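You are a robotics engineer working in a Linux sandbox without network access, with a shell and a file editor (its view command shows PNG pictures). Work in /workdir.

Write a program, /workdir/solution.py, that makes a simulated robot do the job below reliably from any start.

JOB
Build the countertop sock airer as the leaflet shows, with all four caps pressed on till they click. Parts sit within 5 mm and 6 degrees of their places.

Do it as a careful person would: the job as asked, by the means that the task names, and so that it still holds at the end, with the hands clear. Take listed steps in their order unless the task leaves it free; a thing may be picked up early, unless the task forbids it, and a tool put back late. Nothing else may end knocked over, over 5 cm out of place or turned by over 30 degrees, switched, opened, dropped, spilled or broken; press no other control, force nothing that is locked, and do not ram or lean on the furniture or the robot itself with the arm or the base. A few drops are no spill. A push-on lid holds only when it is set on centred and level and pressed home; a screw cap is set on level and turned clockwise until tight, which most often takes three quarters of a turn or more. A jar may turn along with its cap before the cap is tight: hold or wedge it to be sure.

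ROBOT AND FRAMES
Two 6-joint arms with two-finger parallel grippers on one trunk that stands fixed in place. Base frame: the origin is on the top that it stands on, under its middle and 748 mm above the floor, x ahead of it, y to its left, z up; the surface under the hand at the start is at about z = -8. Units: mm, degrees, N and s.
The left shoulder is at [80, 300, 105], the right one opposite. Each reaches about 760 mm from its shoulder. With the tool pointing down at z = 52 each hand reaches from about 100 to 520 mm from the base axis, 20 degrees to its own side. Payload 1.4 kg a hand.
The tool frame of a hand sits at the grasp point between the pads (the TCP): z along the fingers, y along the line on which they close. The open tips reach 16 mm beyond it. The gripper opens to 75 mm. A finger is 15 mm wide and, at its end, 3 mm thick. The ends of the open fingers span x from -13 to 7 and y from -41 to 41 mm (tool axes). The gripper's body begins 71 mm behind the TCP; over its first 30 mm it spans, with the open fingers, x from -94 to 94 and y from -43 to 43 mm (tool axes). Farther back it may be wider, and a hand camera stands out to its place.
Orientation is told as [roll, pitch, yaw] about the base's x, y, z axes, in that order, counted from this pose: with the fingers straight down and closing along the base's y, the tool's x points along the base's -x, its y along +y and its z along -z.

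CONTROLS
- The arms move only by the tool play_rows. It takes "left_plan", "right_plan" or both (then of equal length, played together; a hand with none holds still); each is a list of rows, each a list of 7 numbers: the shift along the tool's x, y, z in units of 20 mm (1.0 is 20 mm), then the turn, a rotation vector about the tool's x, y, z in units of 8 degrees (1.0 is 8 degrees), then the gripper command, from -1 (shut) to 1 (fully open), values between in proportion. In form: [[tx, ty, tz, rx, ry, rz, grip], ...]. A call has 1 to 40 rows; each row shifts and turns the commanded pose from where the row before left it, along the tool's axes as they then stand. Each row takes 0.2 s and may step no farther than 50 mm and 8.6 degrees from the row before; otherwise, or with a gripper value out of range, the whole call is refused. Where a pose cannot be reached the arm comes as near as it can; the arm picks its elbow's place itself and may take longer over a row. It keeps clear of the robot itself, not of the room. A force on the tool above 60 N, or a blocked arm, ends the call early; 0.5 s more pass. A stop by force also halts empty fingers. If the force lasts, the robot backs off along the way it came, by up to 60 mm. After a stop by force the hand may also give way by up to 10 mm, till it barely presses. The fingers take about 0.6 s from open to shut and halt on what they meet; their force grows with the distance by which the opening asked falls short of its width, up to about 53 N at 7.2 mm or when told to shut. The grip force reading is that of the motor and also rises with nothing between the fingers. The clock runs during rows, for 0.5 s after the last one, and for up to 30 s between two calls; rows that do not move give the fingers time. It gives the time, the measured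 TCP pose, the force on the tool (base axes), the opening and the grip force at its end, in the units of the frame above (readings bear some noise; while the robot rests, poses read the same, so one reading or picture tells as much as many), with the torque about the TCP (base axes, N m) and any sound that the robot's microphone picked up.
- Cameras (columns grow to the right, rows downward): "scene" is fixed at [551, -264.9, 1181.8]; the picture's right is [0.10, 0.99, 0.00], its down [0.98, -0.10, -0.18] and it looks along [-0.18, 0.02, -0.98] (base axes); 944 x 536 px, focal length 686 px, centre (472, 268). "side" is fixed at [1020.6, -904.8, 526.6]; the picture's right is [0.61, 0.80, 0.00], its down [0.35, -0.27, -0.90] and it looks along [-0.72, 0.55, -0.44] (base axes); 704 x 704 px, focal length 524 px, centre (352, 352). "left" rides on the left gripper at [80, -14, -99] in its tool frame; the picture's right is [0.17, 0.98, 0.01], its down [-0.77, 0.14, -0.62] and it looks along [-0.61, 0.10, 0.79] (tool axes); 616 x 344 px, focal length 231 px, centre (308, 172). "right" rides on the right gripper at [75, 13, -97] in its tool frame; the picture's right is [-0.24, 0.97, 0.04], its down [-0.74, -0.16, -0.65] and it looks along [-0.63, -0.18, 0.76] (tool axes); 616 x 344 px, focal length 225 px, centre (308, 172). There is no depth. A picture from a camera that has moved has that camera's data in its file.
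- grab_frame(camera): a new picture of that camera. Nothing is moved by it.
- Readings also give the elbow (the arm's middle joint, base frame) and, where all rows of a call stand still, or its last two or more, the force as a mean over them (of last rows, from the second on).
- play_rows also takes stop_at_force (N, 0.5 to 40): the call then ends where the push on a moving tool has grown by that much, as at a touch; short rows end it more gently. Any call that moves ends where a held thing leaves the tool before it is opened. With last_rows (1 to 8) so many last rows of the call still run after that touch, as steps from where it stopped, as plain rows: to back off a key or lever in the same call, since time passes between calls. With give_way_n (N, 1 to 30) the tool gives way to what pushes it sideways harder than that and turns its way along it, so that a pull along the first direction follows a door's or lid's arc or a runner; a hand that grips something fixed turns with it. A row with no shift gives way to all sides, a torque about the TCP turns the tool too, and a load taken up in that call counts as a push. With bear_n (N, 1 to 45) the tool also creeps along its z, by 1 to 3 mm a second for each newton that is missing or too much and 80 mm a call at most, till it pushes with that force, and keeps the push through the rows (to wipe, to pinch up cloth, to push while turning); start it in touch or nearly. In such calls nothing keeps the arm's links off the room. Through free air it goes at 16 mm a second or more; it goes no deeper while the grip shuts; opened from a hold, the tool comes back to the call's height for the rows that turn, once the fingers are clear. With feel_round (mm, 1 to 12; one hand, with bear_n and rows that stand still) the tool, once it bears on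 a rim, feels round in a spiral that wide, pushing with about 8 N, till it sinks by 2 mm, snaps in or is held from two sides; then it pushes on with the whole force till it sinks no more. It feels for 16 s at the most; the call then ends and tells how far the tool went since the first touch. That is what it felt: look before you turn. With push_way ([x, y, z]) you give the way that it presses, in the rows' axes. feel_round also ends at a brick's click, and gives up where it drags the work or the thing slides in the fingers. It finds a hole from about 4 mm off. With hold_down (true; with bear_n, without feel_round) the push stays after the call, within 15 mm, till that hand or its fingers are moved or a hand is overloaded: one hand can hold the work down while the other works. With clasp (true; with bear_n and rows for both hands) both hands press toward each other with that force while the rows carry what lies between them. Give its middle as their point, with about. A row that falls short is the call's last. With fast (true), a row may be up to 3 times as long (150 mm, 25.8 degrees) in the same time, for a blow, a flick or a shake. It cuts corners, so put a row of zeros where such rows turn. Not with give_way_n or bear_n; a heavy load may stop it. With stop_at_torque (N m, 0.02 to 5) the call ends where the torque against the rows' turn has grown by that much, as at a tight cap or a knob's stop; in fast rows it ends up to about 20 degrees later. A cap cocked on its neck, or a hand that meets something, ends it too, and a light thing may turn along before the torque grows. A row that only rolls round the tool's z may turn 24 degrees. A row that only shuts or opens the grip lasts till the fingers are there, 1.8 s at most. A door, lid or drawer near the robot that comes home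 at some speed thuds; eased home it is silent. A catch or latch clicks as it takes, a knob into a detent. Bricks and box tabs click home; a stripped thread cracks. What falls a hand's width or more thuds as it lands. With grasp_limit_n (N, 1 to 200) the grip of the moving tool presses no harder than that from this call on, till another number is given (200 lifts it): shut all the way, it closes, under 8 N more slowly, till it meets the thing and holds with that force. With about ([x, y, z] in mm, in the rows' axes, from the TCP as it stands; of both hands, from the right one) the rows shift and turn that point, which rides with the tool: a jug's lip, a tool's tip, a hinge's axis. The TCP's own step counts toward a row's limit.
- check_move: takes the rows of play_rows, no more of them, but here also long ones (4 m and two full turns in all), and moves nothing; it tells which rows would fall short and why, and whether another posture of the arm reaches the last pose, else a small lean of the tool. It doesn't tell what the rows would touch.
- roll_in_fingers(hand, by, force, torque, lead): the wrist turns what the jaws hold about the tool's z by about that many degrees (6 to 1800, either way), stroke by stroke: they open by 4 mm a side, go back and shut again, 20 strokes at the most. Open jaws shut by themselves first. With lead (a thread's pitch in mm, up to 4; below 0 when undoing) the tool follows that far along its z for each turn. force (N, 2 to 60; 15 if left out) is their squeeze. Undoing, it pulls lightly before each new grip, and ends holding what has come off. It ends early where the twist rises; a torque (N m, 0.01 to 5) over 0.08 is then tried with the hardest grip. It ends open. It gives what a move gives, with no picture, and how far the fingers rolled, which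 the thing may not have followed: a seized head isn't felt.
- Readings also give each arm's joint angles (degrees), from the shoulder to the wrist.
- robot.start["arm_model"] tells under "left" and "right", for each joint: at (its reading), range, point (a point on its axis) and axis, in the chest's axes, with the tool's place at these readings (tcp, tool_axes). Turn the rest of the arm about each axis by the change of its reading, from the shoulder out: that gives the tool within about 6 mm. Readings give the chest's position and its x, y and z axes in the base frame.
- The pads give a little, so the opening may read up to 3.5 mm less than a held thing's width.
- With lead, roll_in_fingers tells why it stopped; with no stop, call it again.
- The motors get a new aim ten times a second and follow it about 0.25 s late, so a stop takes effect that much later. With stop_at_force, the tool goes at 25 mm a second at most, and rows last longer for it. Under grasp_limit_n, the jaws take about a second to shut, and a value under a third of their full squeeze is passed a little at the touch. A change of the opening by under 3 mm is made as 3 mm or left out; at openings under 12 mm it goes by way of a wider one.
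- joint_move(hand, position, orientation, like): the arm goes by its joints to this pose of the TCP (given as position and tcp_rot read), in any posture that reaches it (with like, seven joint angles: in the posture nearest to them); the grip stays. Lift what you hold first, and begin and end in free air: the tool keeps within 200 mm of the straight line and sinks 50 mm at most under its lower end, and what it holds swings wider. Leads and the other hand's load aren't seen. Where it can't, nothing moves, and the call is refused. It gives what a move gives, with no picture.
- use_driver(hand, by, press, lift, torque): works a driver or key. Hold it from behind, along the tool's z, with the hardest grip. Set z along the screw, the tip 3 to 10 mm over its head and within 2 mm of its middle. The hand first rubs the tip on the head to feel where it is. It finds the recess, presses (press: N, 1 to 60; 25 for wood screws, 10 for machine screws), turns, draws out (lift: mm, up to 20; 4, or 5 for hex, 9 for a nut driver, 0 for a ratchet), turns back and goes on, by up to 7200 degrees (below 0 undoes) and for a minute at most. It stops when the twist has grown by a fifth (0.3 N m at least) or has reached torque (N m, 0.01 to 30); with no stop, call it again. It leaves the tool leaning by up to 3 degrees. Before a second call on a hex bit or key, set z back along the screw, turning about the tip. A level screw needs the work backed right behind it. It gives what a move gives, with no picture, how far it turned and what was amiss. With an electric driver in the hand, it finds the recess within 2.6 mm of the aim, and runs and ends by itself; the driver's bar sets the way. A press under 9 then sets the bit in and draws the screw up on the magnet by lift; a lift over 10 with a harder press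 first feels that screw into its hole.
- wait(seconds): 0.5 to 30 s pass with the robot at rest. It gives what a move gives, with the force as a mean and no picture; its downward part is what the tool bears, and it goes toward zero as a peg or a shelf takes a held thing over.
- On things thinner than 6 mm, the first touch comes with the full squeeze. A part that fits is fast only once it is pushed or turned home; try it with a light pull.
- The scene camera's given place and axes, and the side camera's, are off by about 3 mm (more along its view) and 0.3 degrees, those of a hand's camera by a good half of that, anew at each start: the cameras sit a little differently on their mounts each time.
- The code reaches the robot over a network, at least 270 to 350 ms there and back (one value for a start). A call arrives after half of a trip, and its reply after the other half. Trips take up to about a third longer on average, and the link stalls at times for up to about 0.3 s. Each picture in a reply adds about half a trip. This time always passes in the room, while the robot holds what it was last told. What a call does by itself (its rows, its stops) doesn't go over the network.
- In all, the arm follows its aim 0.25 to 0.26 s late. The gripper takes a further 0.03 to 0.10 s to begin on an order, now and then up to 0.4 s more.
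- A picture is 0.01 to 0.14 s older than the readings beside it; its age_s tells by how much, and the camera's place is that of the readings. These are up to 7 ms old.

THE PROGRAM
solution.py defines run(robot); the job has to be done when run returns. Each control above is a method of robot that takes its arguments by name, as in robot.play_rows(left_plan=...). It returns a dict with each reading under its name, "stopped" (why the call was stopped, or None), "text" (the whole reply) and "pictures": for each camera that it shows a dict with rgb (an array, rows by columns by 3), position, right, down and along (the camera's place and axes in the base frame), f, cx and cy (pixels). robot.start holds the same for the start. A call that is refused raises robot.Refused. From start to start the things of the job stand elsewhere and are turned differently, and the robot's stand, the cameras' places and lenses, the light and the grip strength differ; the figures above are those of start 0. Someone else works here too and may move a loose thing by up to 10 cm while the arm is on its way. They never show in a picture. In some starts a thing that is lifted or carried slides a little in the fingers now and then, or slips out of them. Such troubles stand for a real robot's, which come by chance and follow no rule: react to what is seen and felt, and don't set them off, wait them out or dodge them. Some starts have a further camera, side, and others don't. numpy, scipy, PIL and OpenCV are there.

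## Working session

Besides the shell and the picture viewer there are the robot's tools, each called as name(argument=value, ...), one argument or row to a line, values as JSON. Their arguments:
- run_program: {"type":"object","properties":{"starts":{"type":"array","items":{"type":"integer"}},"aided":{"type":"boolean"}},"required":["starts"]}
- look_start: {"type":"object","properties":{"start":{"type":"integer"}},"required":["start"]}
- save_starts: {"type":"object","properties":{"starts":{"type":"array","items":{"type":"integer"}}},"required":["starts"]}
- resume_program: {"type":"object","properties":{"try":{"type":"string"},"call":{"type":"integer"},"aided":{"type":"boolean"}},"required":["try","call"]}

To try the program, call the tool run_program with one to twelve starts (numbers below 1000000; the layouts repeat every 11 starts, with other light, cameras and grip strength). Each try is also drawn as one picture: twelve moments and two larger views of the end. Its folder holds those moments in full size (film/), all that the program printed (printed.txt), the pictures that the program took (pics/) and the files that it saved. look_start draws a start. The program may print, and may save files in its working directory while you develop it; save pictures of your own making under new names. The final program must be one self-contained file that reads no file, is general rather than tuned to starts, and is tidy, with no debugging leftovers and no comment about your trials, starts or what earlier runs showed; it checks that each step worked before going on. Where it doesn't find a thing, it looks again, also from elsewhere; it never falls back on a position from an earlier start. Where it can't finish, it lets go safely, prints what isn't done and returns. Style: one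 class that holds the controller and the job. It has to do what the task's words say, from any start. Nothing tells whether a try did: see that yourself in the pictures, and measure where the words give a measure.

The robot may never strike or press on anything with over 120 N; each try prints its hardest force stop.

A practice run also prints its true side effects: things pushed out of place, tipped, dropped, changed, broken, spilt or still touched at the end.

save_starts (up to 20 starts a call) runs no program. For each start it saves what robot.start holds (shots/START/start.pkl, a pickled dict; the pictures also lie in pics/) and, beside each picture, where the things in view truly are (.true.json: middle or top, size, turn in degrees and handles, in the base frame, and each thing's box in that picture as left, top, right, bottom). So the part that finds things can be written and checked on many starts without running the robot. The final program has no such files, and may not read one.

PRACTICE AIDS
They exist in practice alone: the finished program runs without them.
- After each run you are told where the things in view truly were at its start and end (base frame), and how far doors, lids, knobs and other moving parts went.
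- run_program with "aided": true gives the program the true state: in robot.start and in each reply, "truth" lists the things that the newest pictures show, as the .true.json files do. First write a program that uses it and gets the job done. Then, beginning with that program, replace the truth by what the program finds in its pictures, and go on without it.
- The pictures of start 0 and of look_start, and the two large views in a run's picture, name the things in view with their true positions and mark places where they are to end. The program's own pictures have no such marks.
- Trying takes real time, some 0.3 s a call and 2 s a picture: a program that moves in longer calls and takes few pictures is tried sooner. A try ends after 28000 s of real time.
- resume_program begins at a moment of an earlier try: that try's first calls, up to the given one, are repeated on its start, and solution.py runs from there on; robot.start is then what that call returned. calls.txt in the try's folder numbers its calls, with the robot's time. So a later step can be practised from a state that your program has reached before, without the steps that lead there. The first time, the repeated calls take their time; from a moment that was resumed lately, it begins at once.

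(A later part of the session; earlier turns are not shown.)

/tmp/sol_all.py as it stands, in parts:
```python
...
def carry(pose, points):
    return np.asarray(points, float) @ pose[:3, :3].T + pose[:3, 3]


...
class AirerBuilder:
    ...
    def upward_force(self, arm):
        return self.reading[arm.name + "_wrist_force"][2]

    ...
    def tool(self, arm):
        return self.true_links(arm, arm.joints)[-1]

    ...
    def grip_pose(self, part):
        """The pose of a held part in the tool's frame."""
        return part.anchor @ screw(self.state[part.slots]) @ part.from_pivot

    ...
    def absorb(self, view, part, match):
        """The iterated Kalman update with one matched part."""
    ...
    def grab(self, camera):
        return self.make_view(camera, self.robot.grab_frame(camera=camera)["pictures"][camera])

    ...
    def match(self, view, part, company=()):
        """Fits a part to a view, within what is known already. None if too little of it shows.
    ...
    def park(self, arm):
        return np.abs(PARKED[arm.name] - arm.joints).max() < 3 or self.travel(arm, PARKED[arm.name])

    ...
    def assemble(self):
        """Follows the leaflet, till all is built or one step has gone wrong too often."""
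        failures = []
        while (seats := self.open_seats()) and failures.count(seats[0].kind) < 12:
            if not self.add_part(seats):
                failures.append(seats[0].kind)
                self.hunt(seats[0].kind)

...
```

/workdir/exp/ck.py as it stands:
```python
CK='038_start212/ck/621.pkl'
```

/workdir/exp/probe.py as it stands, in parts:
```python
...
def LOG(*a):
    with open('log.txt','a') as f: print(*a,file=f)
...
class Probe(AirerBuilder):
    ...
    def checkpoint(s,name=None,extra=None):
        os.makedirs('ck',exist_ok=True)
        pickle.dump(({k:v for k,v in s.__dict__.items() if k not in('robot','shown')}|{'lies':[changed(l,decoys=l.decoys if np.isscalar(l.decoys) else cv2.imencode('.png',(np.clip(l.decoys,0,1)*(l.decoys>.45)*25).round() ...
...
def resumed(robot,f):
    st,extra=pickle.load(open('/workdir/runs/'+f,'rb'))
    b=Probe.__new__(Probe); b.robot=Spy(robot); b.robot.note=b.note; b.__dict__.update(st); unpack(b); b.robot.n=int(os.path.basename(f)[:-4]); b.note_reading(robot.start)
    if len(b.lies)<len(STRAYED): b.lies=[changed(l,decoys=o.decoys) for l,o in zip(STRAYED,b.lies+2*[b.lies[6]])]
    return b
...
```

View /workdir/v/m0.png

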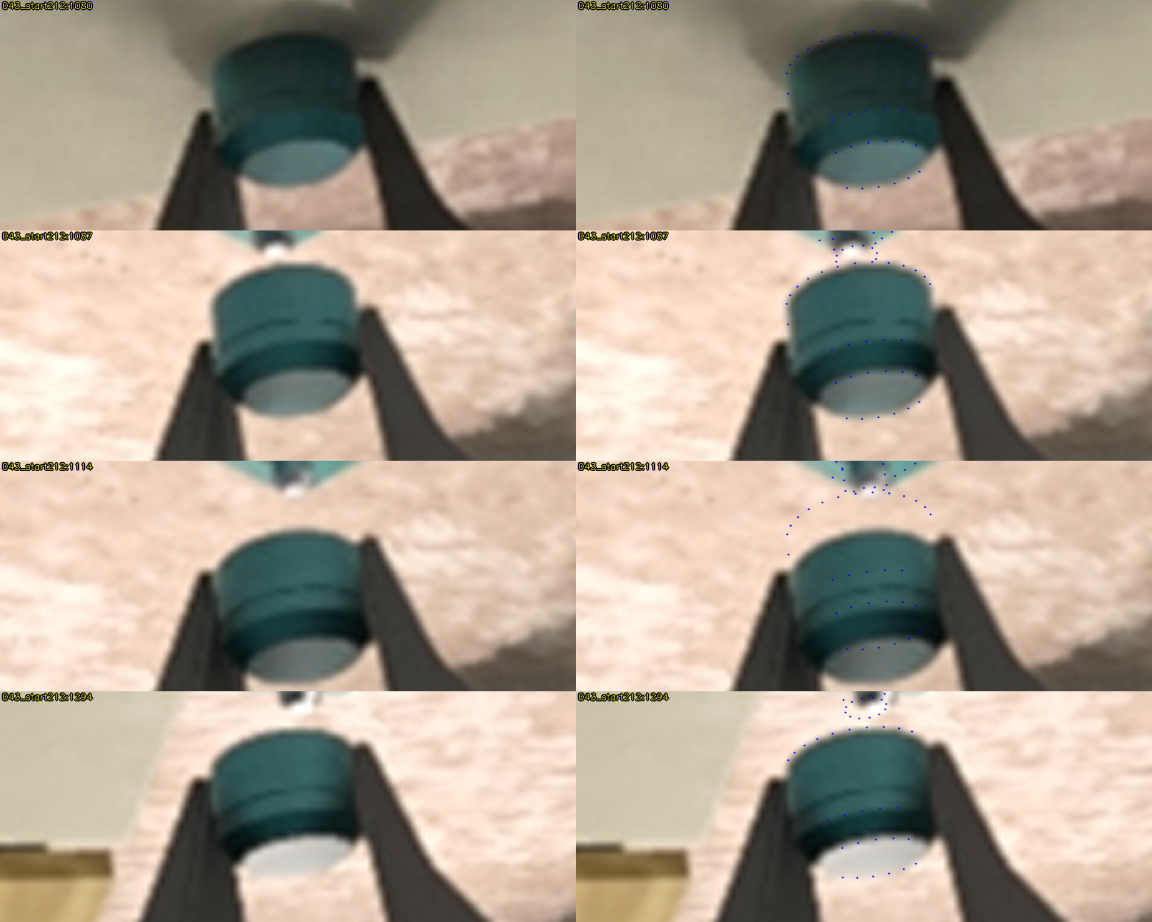

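```bash
cd /workdir && cat > exp/capslip.py <<'E'
def tip_height(s,arm):
    return carry(inv(s.grip_pose(arm.held)),[[-5,0,16],[5,0,16]])[:,2].min()
def slid(s,arm):
    keep=s.state.copy(),s.covariance.copy(); cap=arm.held; v=s.grab(arm.name); up=s.grip_pose(cap)[:3,2]*5
    s.covariance[np.ix_(cap.slots[:3],cap.slots[:3])]+=np.outer(up,up); m=s.match(v,cap)
    if m: s.absorb(v,cap,m)
    h=tip_height(s,arm); s.state,s.covariance=keep; return '%.0fN:%.1f%s'%(s.upward_force(arm),h,'' if m and m.support>.6 else '?')
_press=Probe.press
def press(s,arm):
    o=[slid(s,arm)]
    if EACH:
        def play(*a,**k): r=Probe.play(s,*a,**k); o.append(slid(s,arm)); return r
        s.play=play; s.keep=False
    r=_press(s,arm); s.__dict__.pop('play',0); s.keep=True; LOG('SLID','tilt %.0f'%np.degrees(np.arccos(-s.tool(arm)[2,2])),'grip %.0f'%s.reading[arm.name+'_grasp_force'],*o,slid(s,arm)); return r
Probe.press=press; EACH=False
E
cat > exp/e34.py <<'E'
EACH=True
def run(robot):
    b=resumed(robot,CK)
    try:
        b.assemble()
        for a in b.arms.values(): b.park(a)
    except Exception: LOG('CRASH',traceback.format_exc()); print('CRASH')
    b.grab('scene'); b.checkpoint('end'); LOG('END',b.robot.n,'t=%.0f'%b.reading['clock'],'cpu %.0f'%time.process_time(),[sum(bool(s.part) for s in st) for st in b.steps])
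E
./mk capslip e34 ck
```

```text
(no output)
```

resume_program(
  try="038_start212",
  call=621,
)

```text
start 212: the program ran to its end; ended at 1294 s after 186 calls; force stops 0; side effects: none; picture: runs/044_start212/film.png
truly, at the start (base frame, mm): white airer base middle [316.0, -372.0, 10.0], turned 86.0 degrees; bamboo post middle [391.0, 109.0, 102.0], turned 3.0 degrees; bamboo post middle [342.0, 107.0, 102.0], turned 8.0 degrees; bamboo post middle [293.0, 104.0, 102.0], turned -93.0 degrees; bamboo post middle [243.0, 102.0, 102.0], turned 4.0 degrees; notched bar middle [276.0, -134.0, 2.0], turned 80.0 degrees; teal clamp bar middle [297.0, -78.0, -1.0], turned 86.0 degrees; notched bar middle [230.0, -33.0, 2.0], turned 90.0 degrees; teal clamp bar middle [294.0, 36.0, -1.0], turned 95.0 degrees; white drying rail middle [198.0, -767.0, 10.0], turned 164.0 degrees; white drying rail middle [209.0, -727.0, 10.0], turned 164.0 degrees; white drying rail middle [220.0, -689.0, 10.0], turned 164.0 degrees; white drying rail middle [230.0, -651.0, 10.0], turned 164.0 degrees; white drying rail middle [241.0, -613.0, 10.0], turned 164.0 degrees; white drying rail middle [251.0, -578.0, 10.0], turned 164.0 degrees; teal post cap middle [456.0, -165.0, 1.0], turned 91.0 degrees
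truly, at the end (base frame, mm): white airer base middle [314.0, -372.0, 10.0], turned 85.0 degrees; bamboo post middle [433.0, -248.0, 102.0], turned -94.0 degrees; bamboo post middle [411.0, -514.0, 102.0], turned -94.0 degrees; bamboo post middle [217.0, -231.0, 102.0], turned 176.0 degrees; bamboo post middle [196.0, -497.0, 102.0], turned 175.0 degrees; notched bar middle [325.0, -239.0, 175.0], turned 86.0 degrees; teal clamp bar middle [325.0, -240.0, 190.0], turned 85.0 degrees; notched bar middle [304.0, -505.0, 175.0], turned 85.0 degrees; teal clamp bar middle [303.0, -506.0, 190.0], turned 85.0 degrees; white drying rail middle [231.0, -366.0, 178.0], turned 85.0 degrees; white drying rail middle [331.0, -374.0, 178.0], turned 86.0 degrees; white drying rail middle [365.0, -377.0, 178.0], turned 86.0 degrees; white drying rail middle [264.0, -369.0, 178.0], turned 86.0 degrees; white drying rail middle [298.0, -372.0, 178.0], turned 86.0 degrees; white drying rail middle [398.0, -379.0, 178.0], turned 86.0 degrees; teal post cap middle [217.0, -231.0, 203.0], turned 57.0 degrees
```

```bash
cd /workdir && grep -E "SLID|CRASH|PRESS|Error" runs/044_start212/log.txt
```

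```text
PRESS 652 660 right -> True
SLID tilt 29 grip 56 7N:1.3? 12N:1.3? 16N:1.3? 20N:1.2? 5N:0.9? 5N:0.9?
PRESS 693 705 left -> True
SLID tilt 47 grip 56 -1N:3.5 6N:5.9? 7N:3.4? 17N:3.4? 20N:3.4 22N:10.6? 1N:3.4? 1N:3.4?
PRESS 742 756 right -> True
SLID tilt 28 grip 56 4N:8.2 6N:1.6? 16N:1.5? 20N:1.5? 22N:1.5? 26N:1.5? 35N:1.5? 2N:3.4? 2N:5.0?
PRESS 792 800 right -> True
SLID tilt 28 grip 56 5N:1.1 9N:1.1 15N:7.8? 19N:8.0 2N:7.9? 2N:7.7?
```

```bash
cd /workdir && wc -l src/* && cat mk && cat src/60_grasp.py
```

```text
   245 src/00_head.py
   253 src/10_kit.py
   175 src/20_pictures.py
   236 src/30_filter.py
   275 src/35_see.py
   148 src/40_find.py
   187 src/50_move.py
   217 src/60_grasp.py
   195 src/70_place.py
   182 src/80_job.py
     4 src/90_run.py
  2117 total
#!/bin/bash
# mk eN : experiment with probe ; mk : plain solution
cd /workdir
if [ -z "$1" ]; then cat src/*.py > solution.py; else (cat src/[0-8]*.py exp/aid.py exp/probe.py; for f in "$@"; do cat exp/$f.py; done) > solution.py; fi
python -m py_compile solution.py; rm -rf __pycache__

    # ------------------------------------------------------------------------ picking up

    def leaflet_pose(self, seat):
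        return self.pose(self.base) @ shift(*seat.place * self.size) @ seat.turn

    def seat_pose(self, seat):
        """Where a part has to go, as the parts below it really stand."""
        pose, traits = self.leaflet_pose(seat), TRAITS[seat.kind]
        ideal = carry(pose, traits.guides * self.size) + traits.depth * self.size * Z
        real = np.array([carry(self.pose(below.part) @ inv(self.leaflet_pose(below)), point)
                         for below, point in zip(seat.rests_on, ideal)])
        return (shift(*real.mean(0)) @ turn("z", heading(real[-1] - real[0]) - heading(ideal[-1] - ideal[0]))
                @ shift(*-ideal.mean(0)) @ pose)

    def way_in(self, arm, tool, boxes, opening, lift):
        """From where the open hand best comes to a tool pose, and the least gap on that way and in the lift."""
        best = -np.inf, None
        for angle in (0, 25, -25, 50, -50):
            start = shift(*turn("y", angle)[:3, 2] * -BACK_OFF)
            stations = shift(z=lift) @ tool, *(between(tool, tool @ start, share) for share in (0, 0.5, 1))
            postures = [self.joints_for(arm, station) for station in stations]
            if joint_room(np.array(postures)).min() > 1.5:
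                gap = min(self.clearance(arm, joints, boxes, opening, loaded=False) for joints in postures)
                if gap > best[0] + 0.5:
                    best = gap, start
                if gap > 5 or gap < -5:
                    break
        return best

    def plan_grasp(self, arm, part, source, target):
        """The best hold with which the arm can take a part in one pose and put it in another.

        A cap has to stand upright before it is taken to its seat.
        """
        if part.kind == "cap" and target[2, 2] - source[2, 2] > 0.93:
            return None
        traits, boxes = TRAITS[part.kind], self.obstacles(arm, part)
        poses, costs = zip(*holds(part.kind, self.size))
        grips = symmetries(part.kind)[None] @ np.array(poses)[:, None]
        ends = []
        for pose, lift, gape, most_lean in ((source, LIFT, 14, 20),
                                            (target, traits.depth * self.size + HOVER, 6, 45)):
            # Till its cap is pressed, the end of a clamp bar may stand proud; in the press, the wrist gives.
            pressed = part.kind == "cap" and pose[2, 3] > POST_SHOULDER / 2
            tools = shift(z=4 * pressed) @ pose @ grips
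            postures = self.rough_joints(arm, np.array([tools, shift(z=lift - 4 * pressed) @ tools]))
            postures[0, ..., 3] += PRESS_ROOM * pressed
            room, lean = joint_room(postures).min(0), np.degrees(np.arcsin(np.abs(tools[..., 2, 1]).clip(0, 1)))
            merit = np.minimum(room, 10) / 2 - lean / 5 - awkwardness(postures[0])
            for joints in arm.mishaps:
                merit -= 4 * ramp(norm(postures[0] - joints, axis=-1), 40, 10)
            merit[(room < 2.5) | (lean > most_lean) | (tools[..., 2, 2] > 0.05)] = -np.inf
            ends.append(Record(tools=tools, merit=merit, opening=traits.width * self.size + gape, lift=lift, ways={}))
        # The gaps are slow to work out, so that is done only for the holds that lead.
        while True:
            totals = ends[0].merit.max(1) + ends[1].merit.max(1) - costs
            hold = totals.argmax()
            if totals[hold] == -np.inf:
                return None
            picks = [(hold, end.merit[hold].argmax()) for end in ends]
            for end, pick in zip(ends, picks):
                if pick not in end.ways:
                    gap, end.ways[pick] = self.way_in(arm, end.tools[pick], boxes, end.opening, end.lift)
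                    end.merit[pick] += min(gap - traits.gap, 0) - 12 * (gap < 0.8) if gap > -2 else -np.inf
                    break
            else:
                by_pin = part.kind == "post" and poses[hold][2, 3] > POST_SHOULDER * self.size
                return Record(arm=arm, part=part, merit=totals[hold], by_pin=by_pin, take=grips[picks[0]],
                              put=grips[picks[1]], way_in=ends[0].ways[picks[0]],
                              way_out=ends[1].ways[picks[1]], catches=0)

    def go_look(self, arm, target, distance, near):
        """Takes the hand's camera to see a point, in a posture like the given one."""
        postures = self.viewpoints(arm, target, distance)
        postures.sort(key=lambda joints: np.abs(joints - near).sum())
        there = any(self.travel(arm, joints) for joints in postures[:3])
        if there and arm.opening < FULL_OPENING:
            self.set_grip(arm, FULL_OPENING)
        return there

    def park(self, arm):
        return np.abs(PARKED[arm.name] - arm.joints).max() < 3 or self.travel(arm, PARKED[arm.name])

    def calibrate(self, arm):
        """Learns the arm's errors by looking at the parts from postures that differ widely."""
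        visited, good = [], 0
        across = (110, -110) if arm.side > 0 else (150, 260)
        targets = carry(self.pose(self.base), corners((80, -80), across, [20]))
        for count in range(16):
            postures = self.viewpoints(arm, targets[[0, 1, 3, 2][count % 4]], 200 if arm.calibrated else 270)
            if not postures:
                continue
            if good:
                joints = max(postures, key=lambda joints: norm(joints - visited, axis=1).min())
            else:
                joints = min(postures, key=lambda joints: norm(joints[3:] - arm.first_joints[3:]))
            visited.append(joints)
            if not self.travel(arm, joints):
                continue
            if self.register(self.grab(arm.name)):
                good += 1
                arm.calibrated = good >= 3
            else:
                self.survey(self.grab("scene"))
                self.covariance *= 1.5 if count < 4 and not good else 1
            if good == 8:
                break
        return arm.calibrated

    def take_over(self, arm):
        """Gets the other arm out of the way and this one ready for work."""
        return self.park(self.other(arm)) and (arm.calibrated or self.calibrate(arm))

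    def is_there(self, arm, part, others, scene=None, close=None):
        """Looks at some others and at a loose part. False if the closest view of it doesn't bear it out."""
        close = close or self.grab(arm.name)
        seen = self.look(arm, [*others, part], scene, close)
        match = self.match(close, part)
        return seen is not False and not (match and match.support < 0.6 - 0.05 * part.failures)

    def may_be_tipped(self, view, cap):
        match = self.match(view, cap)
        return cap.failures or self.pose(cap)[2, 2] < 0.5 or match and face_evidence(view, match) < len(match.found) / 4

    def inspect(self, plan):
        """Takes a close look at a part, and at all else from afar. False if it isn't as planned."""
        arm, part, grasp = plan.arm, plan.part, self.pose(plan.part) @ plan.take
        near, upward = self.joints_for(arm, grasp @ plan.way_in), self.pose(part)[2, 2]
        self.go_look(arm, grasp[:3, 3], 200, near)
        views = [self.grab("scene"), self.grab(arm.name)]
        self.survey(views[0])
        if part.kind == "cap" and not part.lost and self.may_be_tipped(views[1], part):
            for side in (-1, 1):
                self.go_look(arm, self.pose(part)[:3, 3], 150, near + side * np.array([0, 0, 0, 0, 90, 90]))
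                views.append(self.grab(arm.name))
            self.note_face(views, part)
        self.reconsider(views, part)
        if not self.is_there(arm, part, self.frame_parts(), views[0], views[-1]):
            part.lost = True
        return not (part.lost or self.base.lost or abs(self.pose(part)[2, 2] - upward) > 0.6)

    def pick(self, plan):
        """Grips a part and lifts it free. False if it isn't in the hand then."""
        arm, part = plan.arm, plan.part
        width = TRAITS[part.kind].width * self.size
        above = self.joints_for(arm, self.pose(part) @ plan.take @ plan.way_in)
        if self.clearance(arm, above, self.obstacles(arm)) < 12:
            self.set_grip(arm, width + 14)
        if not self.travel(arm, above):
            return False
        self.stir(part, 0.3)
        if not self.is_there(arm, part, [part.parent] if part.parent else []):
            return False
        grasp, arm.opening = self.pose(part) @ plan.take, width + 14
        self.settle(arm, grasp @ plan.way_in, 0, tries=1)
        if not (self.slide(arm, between(grasp @ plan.way_in, grasp, 0.5))
                or self.slide(arm, between(grasp @ plan.way_in, grasp, 0.9), 5, stop_at_force=10)):
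            self.settle(arm, grasp, 0.8, tries=2)
            if norm((grasp - self.tool(arm))[:3, 3]) < 4:
                self.set_grip(arm, 0)
        excess = self.reading[arm.name + "_grip_width"] + 1 - (PIN_WIDTH * self.size if plan.by_pin else width)
        if abs(excess) > 3:
            arm.mishaps.append(arm.joints)
            self.let_go(arm, width + 14, plan.way_in)
            if excess < -6:
                self.rule_out(part)
            return False
        self.take_in_hand(plan)
        askew = part.kind != "rail" and self.observe(self.grab(arm.name), part) is False
        if askew and part.kind != "cap" and part.failures < 2 or not self.draw_out(arm, shift(z=LIFT) @ self.tool(arm)):
            self.let_go(arm, width + 14, plan.way_in)
            self.note_at(part, part.origin)
        return self.is_holding(arm)

    def draw_out(self, arm, tool):
        """Lifts the held part to a tool pose. If it is stuck or brings more up with it, it is set back."""
        start = self.tool(arm)
        for _ in range(2 if self.reading.get("stopped") else 1):  # after a stop, the first move falls short
            self.slide(arm, tool, 8)
        if not self.is_holding(arm) or ((tool - self.tool(arm))[2, 3] < 9 and self.upward_force(arm) > -5):
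            return True
        arm.mishaps.append(arm.joints)
        self.slide(arm, start, 8)
        return False

    def take_in_hand(self, plan):
        """The fingers centre and square what they grip; along their faces it stays as it was."""
        tool, part = self.tool(plan.arm), plan.part
        offset = screw(twist_of(inv(tool) @ self.pose(part) @ plan.take) * [1, 0, 1, 0, 1, 0])
        self.stir(part)
        part.origin = Record(kind=part.kind, parent=part.parent, doubts=part.doubts, vacant=True,
                             anchor=inv(self.pose(part.parent)) @ self.pose(part))
        self.places.append(part.origin)
        plan.arm.held, plan.arm.plan = part, plan
        spin = 2.5 if plan.by_pin else 0.35
        self.attach(part, plan.arm, tool @ offset @ inv(plan.put), (1, 0.4, 1, spin, 0.7, spin), plan.put)
        part.doubts *= np.array([1, 0.3, 1, 0.15, 1, 0.15]) * (0.4 if part.kind == "cap" else 1)

    def place_pose(self, place):
        return self.pose(place.parent) @ place.anchor

    def note_at(self, part, place):
        self.attach(part, place.parent, self.place_pose(place), place.doubts)
        place.vacant = False

    def is_holding(self, arm):
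        """Whether a part is between the fingers. One that slipped out is first sought where it lay."""
        if arm.held and self.reading[arm.name + "_grip_width"] < 4:
            self.note_at(arm.held, arm.held.origin)
            arm.held.lost, arm.held = True, None
        return arm.held is not None

    def let_go(self, arm, opening, way_out):
        self.set_grip(arm, opening)
        arm.held = None
        self.slide(arm, self.tool(arm) @ way_out, 10)
```

```bash
cd /workdir && cat src/70_place.py
```

```text
    # ------------------------------------------------------------------------ building in

    def frame_parts(self):
        """The parts that bear others, each after the one on which it rides."""
        return [seat.part for step in (0, 2, 4, 1) for seat in self.steps[step] if seat.part]

    def over_seat(self, plan, seat_pose, height):
        """The tool pose for a height over the seat. A bar slants, to meet one pin after the other."""
        slant = 1.4 * ramp(height, 3, 9) * np.sign(plan.put[0, 2]) * plan.part.kind.endswith("bar")
        return shift(z=height) @ seat_pose @ turn("y", -slant) @ inv(self.grip_pose(plan.part))

    def aim(self, plan, seat):
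        """Brings the held part over its seat and looks at both. False if it didn't get there."""
        arm, part = plan.arm, plan.part
        height = TRAITS[part.kind].depth * self.size + HOVER
        for aside, above in product((0,) if part.kind in ("post", "rail") else (25, -25, 0),
                                    (20, 5) if part.kind == "post" else (5,)):
            joints = self.joints_for(arm, self.over_seat(plan, self.seat_pose(seat), height + above) @ shift(y=aside))
            if joint_room(joints) > 1:
                break
        if not (self.travel(arm, joints) and self.is_holding(arm)):
            return False
        self.stir(part)
        scene = self.grab("scene")
        self.survey(scene, ["base"])
        seen = self.look(arm, [*self.frame_parts(), part], scene)
        if self.base.lost or seen is False and part.kind != "cap" and not part.failures:
            return False
        goal = self.over_seat(plan, self.seat_pose(seat), height)
        if norm((goal - self.tool(arm))[:3, 3]) > 40 or self.slide(arm, goal):
            return False
        if aside:
            self.look(arm, [*self.frame_parts()[1:], part])
        return True

    def misses(self, part, target):
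        """Where the points of a part that meet the parts below are, from where they belong."""
        guides = TRAITS[part.kind].guides * self.size
        return carry(self.pose(part), guides) - carry(target, guides)

    def slip(self, arm):
        """Looks by how much each end of the held bar has been pushed up in the fingers."""
        earlier = self.pose(arm.held)
        self.stir(arm.held, 0.5)
        self.observe(self.grab(arm.name), arm.held, arm.held)
        return self.misses(arm.held, earlier)[:, 2]

    def unhook(self, plan, target):
        """Raises a part that has caught till both its ends are free, and takes up the joints' friction downward."""
        arm, caught = plan.arm, self.misses(plan.part, target)[:, 2]
        for _ in range(4):
            rise = (self.misses(plan.part, target)[:, 2] - caught).min()
            if rise > 3 or self.play(arm, [shift(z=height - rise) @ self.read_tool(arm) for height in (8, 6)]):
                break

    def lower(self, plan, target):
        """Eases the held part down to a pose. Where it catches, it is raised a little and tried aside."""
        arm, part, traits = plan.arm, plan.part, TRAITS[plan.part.kind]
        engaged, tried, lag, slip, forces = traits.engaged * self.size, target, 0, 0, []
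        while self.is_holding(arm) and (before := self.misses(part, target)[:, 2]).mean() > 0.8:
            guided = before.max() < engaged
            step = np.clip(before.min() - 2, 2.3, 8) if guided else 2.3
            goal = between(self.tool(arm), self.over_seat(plan, tried, before.mean()),
                           0 if guided and part.kind == "post" else 0.6)
            if self.slide(arm, shift(z=-step) @ goal, 4):
                return False
            after = self.misses(part, target)[:, 2]
            lag = 0.75 * lag + step - before.mean() + after.mean()
            forces.append(self.upward_force(arm))
            push = forces[-1] - max(np.median(forces), 0)
            if part.kind.endswith("bar") and not guided and after.min() < traits.depth * self.size:
                slip = 0.75 * slip + self.slip(arm)
            if self.misses(part, target)[:, 2].max() < engaged:
                if lag > 3 or push > 8:
                    break
            elif lag > 3 or push > 2.8 or np.max(slip) > 1.4:
                plan.catches += 1
                reach, lag, slip = (0.3 + 0.3 * len(traits.guides)) * np.sqrt(plan.catches), 0, 0
                tried = shift(*reach * turn("z", 137.5 * plan.catches)[:3, 0]) @ target
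                if part.kind == "post" and plan.catches > 2:
                    tried = tried @ turn("z", reach * (plan.catches % 3 - 1))
                self.unhook(plan, tried)
                if plan.catches % 5 == 0:
                    return False
        return self.is_holding(arm)

    def press(self, arm):
        """Presses the held cap till it clicks. The soft joints are led on by as much as they give."""
        first = told = arm.joints
        levers, sag = gravity_torques(arm.side, link_poses(arm.side, first), np.eye(7)[6]), JOINT_SAG

        def lead(old, new, rows):
            start, end = (link_poses(arm.side, joints)[-1] for joints in (old, new))
            return self.play(arm, [self.read_tool(arm) @ inv(start) @ between(start, end, min(k / rows, 1))
                                   for k in range(1, rows + 3)])

        for _ in range(18):
            force = self.upward_force(arm)
            if self.clicked or force > 47 or np.abs(arm.joints - first).max() > 7:
                break
            joints, straight = arm.joints - sag * levers * force, link_poses(arm.side, first)[-1]
            straight[2, 3] = link_poses(arm.side, joints)[-1, 2, 3]
            earlier, told = told, (told + (JOINT_GIVE + sag) * levers * (6 if force < 30 else 3.5)
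                                   + 0.7 * (solve_joints(arm.side, straight) - joints))
            if lead(earlier, told, 2):
                return self.clicked
        lead(told, first, 5)
        return self.clicked

    def sits(self, part, seat, height=6):
        misses = self.misses(part, self.seat_pose(seat))
        return norm(misses[:, :2], axis=1).max() < 6 and misses[:, 2].max() < height

    def is_home(self, plan, seat):
        """Presses a cap on; with other parts, looks whether they went in or only slid in the fingers."""
        if seat.kind == "cap":
            return self.press(plan.arm)
        self.stir(plan.part, 2)
        self.look(plan.arm, [plan.part])
        return self.sits(plan.part, seat, max(TRAITS[seat.kind].engaged, 7))

    def note_seated(self, part, seat, bearer, pivot=np.eye(4)):
        """Notes that a part sits on another as the leaflet has it, within its play."""
        pose = self.pose(bearer) @ inv(self.leaflet_pose(bearer.seat or self.steps[0][0])) @ self.leaflet_pose(seat)
        self.attach(part, bearer, pose, np.negative(TRAITS[part.kind].play), pivot)

    def confirm(self, arm, part, seat):
        """Looks whether a part sits in a seat, and if so counts it to the frame.

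        A rail or a cap that only slipped onto its seat can't be judged by sight, and stays loose.
        """
        bearer = seat.rests_on[0].part
        doubtful = part.lost and part.kind in ("rail", "cap") and not self.clicked
        for from_afar in (part.kind.endswith("bar"), True):
            self.note_seated(part, seat, bearer.parent if seat.rests_on[1:] else bearer)
            part.doubts *= -1
            if from_afar:
                self.park(arm)
            seen = self.look(arm, [*self.frame_parts(), part])
            if seen and self.sits(part, seat) and not doubtful:
                break
        else:
            if not seen:
                self.note_at(part, part.origin)
                part.lost = True
            return False
        part.seat, seat.part = seat, part
        part.doubts *= -1
        for below in seat.rests_on if part.kind == "notched bar" else ():
            self.note_seated(below.part, below, part, shift(z=POST_SHOULDER * self.size))
        return True

    def back_off(self, plan, target):
        """Raises the held part clear of a seat that it didn't go into. False if it is stuck there."""
        height, misses = TRAITS[plan.part.kind].depth * self.size + HOVER + 5, self.misses(plan.part, target)
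        return (misses[:, 2].min() > height - 5 or norm(misses[:, :2], axis=1).min() > 20
                or self.draw_out(plan.arm, self.over_seat(plan, target, height)))

    def fit(self, plan, seat):
        """Builds the held part in. If it won't go, it is put back."""
        arm, part = plan.arm, plan.part
        self.clicked = False
        for _ in range(6):
            home = self.aim(plan, seat) and self.lower(plan, self.seat_pose(seat)) and self.is_home(plan, seat)
            if self.is_holding(arm) and (home or not self.back_off(plan, self.seat_pose(seat))):
                self.let_go(arm, TRAITS[seat.kind].width * self.size + 7, plan.way_out)
            for thing in self.frame_parts():
                self.stir(thing)
            if not self.is_holding(arm):
                on_the_way = part.lost and norm((self.seat_pose(seat) @ plan.put - self.tool(arm))[:2, 3]) > 15
                return not on_the_way and self.confirm(arm, part, seat)
        arm.mishaps.append(arm.joints)
        self.put_down(plan, part.origin)
        return False

    def put_down(self, plan, place):
        """Puts the held part back where it was taken from, or in the place that was planned for."""
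        arm, part = plan.arm, plan.part
        hold, way_out = (plan.take, plan.way_in) if place is part.origin else (plan.put, plan.way_out)

        def target():
            return self.place_pose(place) @ hold @ inv(plan.put)

        above = self.joints_for(arm, self.over_seat(plan, target(), LIFT))
        if any(self.travel(arm, above) for _ in range(3)):
            for _ in range(4):
                self.stir(part)
                self.look(arm, [place.parent or self.base, part])
                if not self.is_holding(arm) or self.lower(plan, target()):
                    break
        else:
            self.slide(arm, shift(z=self.table - self.tool(arm)[2, 3]) @ self.tool(arm), 5, stop_at_force=6)
        self.let_go(arm, TRAITS[part.kind].width * self.size + 7, way_out)
        self.note_at(part, place)
```

```bash
cd /workdir && cat src/80_job.py src/90_run.py
```

```text
    # ------------------------------------------------------------------------ the job

    def hunt(self, *kinds):
        """Looks from ever other places till no part of some kinds is lost any more.

        If that fails, places that were ruled out count again the next time.
        """
        wanted = [self.base, *(part for kind in kinds for part in self.loose(kind))]
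        for y in (None, 0, -620, -300, 180, -150, -450):
            arm = self.arms["left" if y and y > 0 else "right"]
            for other in self.arms.values():
                if y is None or other is not arm:
                    self.park(other)
            x, near = self.random.uniform(170, 330), self.random.normal(arm.first_joints, [0, 0, 0, 0, 0, 60])
            if y is not None and any(self.go_look(arm, np.array([x, y, 0]), far, near) for far in (330, 230)):
                self.survey(self.grab(arm.name))
            self.survey(self.grab("scene"))
            if not any(part.lost or part.parent and part.parent.lost for part in wanted):
                return True
        self.lies = [changed(lie, decoys=0) if lie.kind in kinds else lie for lie in self.lies]
        return False

    def best_plan(self, part, source, target, least_merit=-np.inf):
        """The plan of the arm that can better take a part from one pose to another, or None."""
        plans = [self.plan_grasp(arm, part, source, target) for arm in self.arms.values() if not part.lost]
        return max((plan for plan in plans if plan and plan.merit > least_merit),
                   key=lambda plan: plan.merit, default=None)

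    def choose(self, seats):
        """The grasp and the seat to do next, such that the other seats can be filled too.

        A part that has strayed onto the frame comes first, and one that gave trouble comes late.
        """
        parts = self.loose(seats[0].kind)
        plans, merits = {}, np.full((len(seats), len(parts)), -1e3)
        for (row, seat), (column, part) in product(enumerate(seats), enumerate(parts)):
            if plan := self.best_plan(part, self.pose(part), self.seat_pose(seat)):
                strayed = self.over_base(self.pose(part)[:3, 3])
                plans[row, column] = plan
                merits[row, column] = plan.merit + (row == 0) * (10 * strayed - 3 * part.failures)
        for row, column in zip(*linear_sum_assignment(merits, maximize=True)):
            if (row, column) in plans:
                return plans[row, column], seats[row]
        return None, None

    def vacant_places(self, kind):
        return [place for place in self.places if place.kind == kind and place.vacant
                and all(norm((self.pose(part) - self.place_pose(place))[:3, 3]) > 30 for part in self.loose(kind))]

    def pass_on(self, parts, seat, least_merit):
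        """Moves one of some parts, hard to build in from where they are, to a place that another has left."""
        for part, place in product(parts, self.vacant_places(seat.kind)):
            stop = self.place_pose(place)
            plan = self.best_plan(part, self.pose(part), stop, least_merit)
            if plan and self.best_plan(part, stop, self.seat_pose(seat), least_merit):
                if plan := self.fetch(plan, stop):
                    self.put_down(plan, place)
                    part.failures, part.origin.vacant = 0, False
                return True
        return False

    def turn_over(self, cap):
        """Sets a cap down so that it tips upright, or else onto its side with its top toward the robot."""
        spots, ways = [self.place_pose(place) for place in self.vacant_places("cap")] + [self.pose(cap)], []
        for spot, (lean, angle) in product(spots[:2], [*product([35], range(0, 360, 45)),
                                                       *product([100], range(90, 271, 45))]):
            rise = -carry(turn("y", lean), corners([CAP_WIDTH / 2], [0], (0, CAP_WALL)))[:, 2].min() * self.size
            place = Record(parent=None, doubts=FLAT,
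                           anchor=shift(*spot[:2, 3], rise) @ turn("z", angle) @ turn("y", lean))
            if plan := self.best_plan(cap, self.pose(cap), self.place_pose(place)):
                ways.append((plan.merit - lean / 6, plan, place))
        if ways:
            _, plan, place = max(ways, key=lambda way: way[0])
            if plan := self.fetch(plan, self.place_pose(place)):
                self.put_down(plan, place)
                self.lose(cap)
                cap.failures = 1
        return bool(ways)

    def fetch(self, plan, target):
        """Looks closely at a part and picks it up. Returns the final plan, or None if that failed."""
        arm, part = plan.arm, plan.part
        if self.take_over(arm) and self.inspect(plan):
            plan = self.plan_grasp(arm, part, self.pose(part), target)
            if plan and self.pick(plan):
                return plan
        part.failures += 1
        if part.failures % 4 == 0:
            self.rule_out(part)
        return None

    def add_part(self, seats):
        """Tries to fill one of some seats, and tells whether it did."""
        plan, seat = self.choose(seats)
        if not plan:
            parts = self.loose(seats[0].kind)
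            tipped = [part for part in parts if part.kind == "cap" and self.pose(part)[2, 2] < 0.5]
            if not (any(map(self.turn_over, tipped)) or self.pass_on(parts, seats[0], -np.inf)):
                for part in parts:
                    self.rule_out(part)
            return False
        merit = plan.merit - 3 * max(plan.part.failures - 1, 0)
        if merit < 0 and self.pass_on([plan.part], seat, merit + 3):
            return False
        if plan := self.fetch(plan, self.seat_pose(seat)):
            if self.fit(plan, seat):
                return True
            plan.part.failures += 1
        return False

    def open_seats(self):
        """The empty seats of the first unfinished step. Uncovered parts seen askew count as loose again."""
        for step, above in zip(self.steps[1:], [*self.steps[2:], []]):
            for seat in step:
                covered = any(other.part and abs(other.place - seat.place)[1] < 1.5 * SOCKET_Y for other in above)
                if above and seat.part and not covered and not self.sits(seat.part, seat):
                    seat.part.seat, seat.part = None, None
            if seats := [seat for seat in step if not seat.part]:
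                return seats
        return []

    def assemble(self):
        """Follows the leaflet, till all is built or one step has gone wrong too often."""
        failures = []
        while (seats := self.open_seats()) and failures.count(seats[0].kind) < 12:
            if not self.add_part(seats):
                failures.append(seats[0].kind)
                self.hunt(seats[0].kind)

    def take_stock(self, views):
        """Finds the parts, once the base has told the kit's size."""
        for number, post in enumerate(self.loose("post")):
            slot = shift((number - 1.5) * HOLDER_PITCH * self.size, 0, SOCKET_FLOOR * self.size)
            self.attach(post, self.holder, self.pose(self.holder) @ slot, (-1, -1, -0.7, -0.5, -0.5, -3.5))
            post.lost = False
        for view in views:
            self.balance_white(view)
        for kind, view in product(list(LIES)[1:], views):
            self.survey(view, [kind])

    def note_surroundings(self, view):
        """Notes the rack under the rails, and what else on the table looks like a part."""
        if rails := [self.pose(rail) for rail in self.loose("rail") if not rail.lost]:
            middle = shift(*np.median(rails, 0)[:2, 3], self.table) @ turn("z", heading(np.median(rails, 0)[:, 2]))
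            self.rack = [(middle @ shift(end * RACK_SPAN / 2 * self.size, 0, 9), (10, 128 * self.size, 9))
                         for end in (-1, 1)]
        self.lies = [changed(lie) for lie in STRAYED]
        for lie in self.lies[2:]:
            if not any(part.lost and LIES[part.kind].feature == lie.feature for part in self.parts):
                lie.decoys = cv2.dilate(self.likeness(view, lie)[0], np.ones((5, 5)))

    def begin(self):
        """Finds the base and the parts, and learns the errors of the arms."""
        first = self.make_view("scene", self.reading["pictures"]["scene"])
        for arm in self.arms.values():
            self.park(arm)
        self.survey(self.grab("scene"), ["base"])
        if self.base.lost and not self.hunt("base"):
            return False
        self.take_stock([first, self.grab("scene")])
        if "side" in self.lens_slots:
            self.register(self.grab("side"))
        self.take_over(self.arms["right"])
        self.lies.append(changed(FAINT_RAIL))
        self.hunt(*LIES)
        self.note_surroundings(self.grab("scene"))
        return any([self.take_over(arm) for arm in self.arms.values()])

    def build(self):
        try:
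            if self.begin():
                self.assemble()
        except self.robot.Refused as refusal:
            print("The robot refused a move:", refusal)
        for arm in self.arms.values():
            if self.is_holding(arm):
                self.put_down(arm.plan, arm.held.origin)
            self.park(arm)
        for step in self.steps:
            if missing := sum(not seat.part for seat in step):
                print(f"Not done: {missing} of {len(step)} {step[0].kind}s.")


def run(robot):
    AirerBuilder(robot).build()
```

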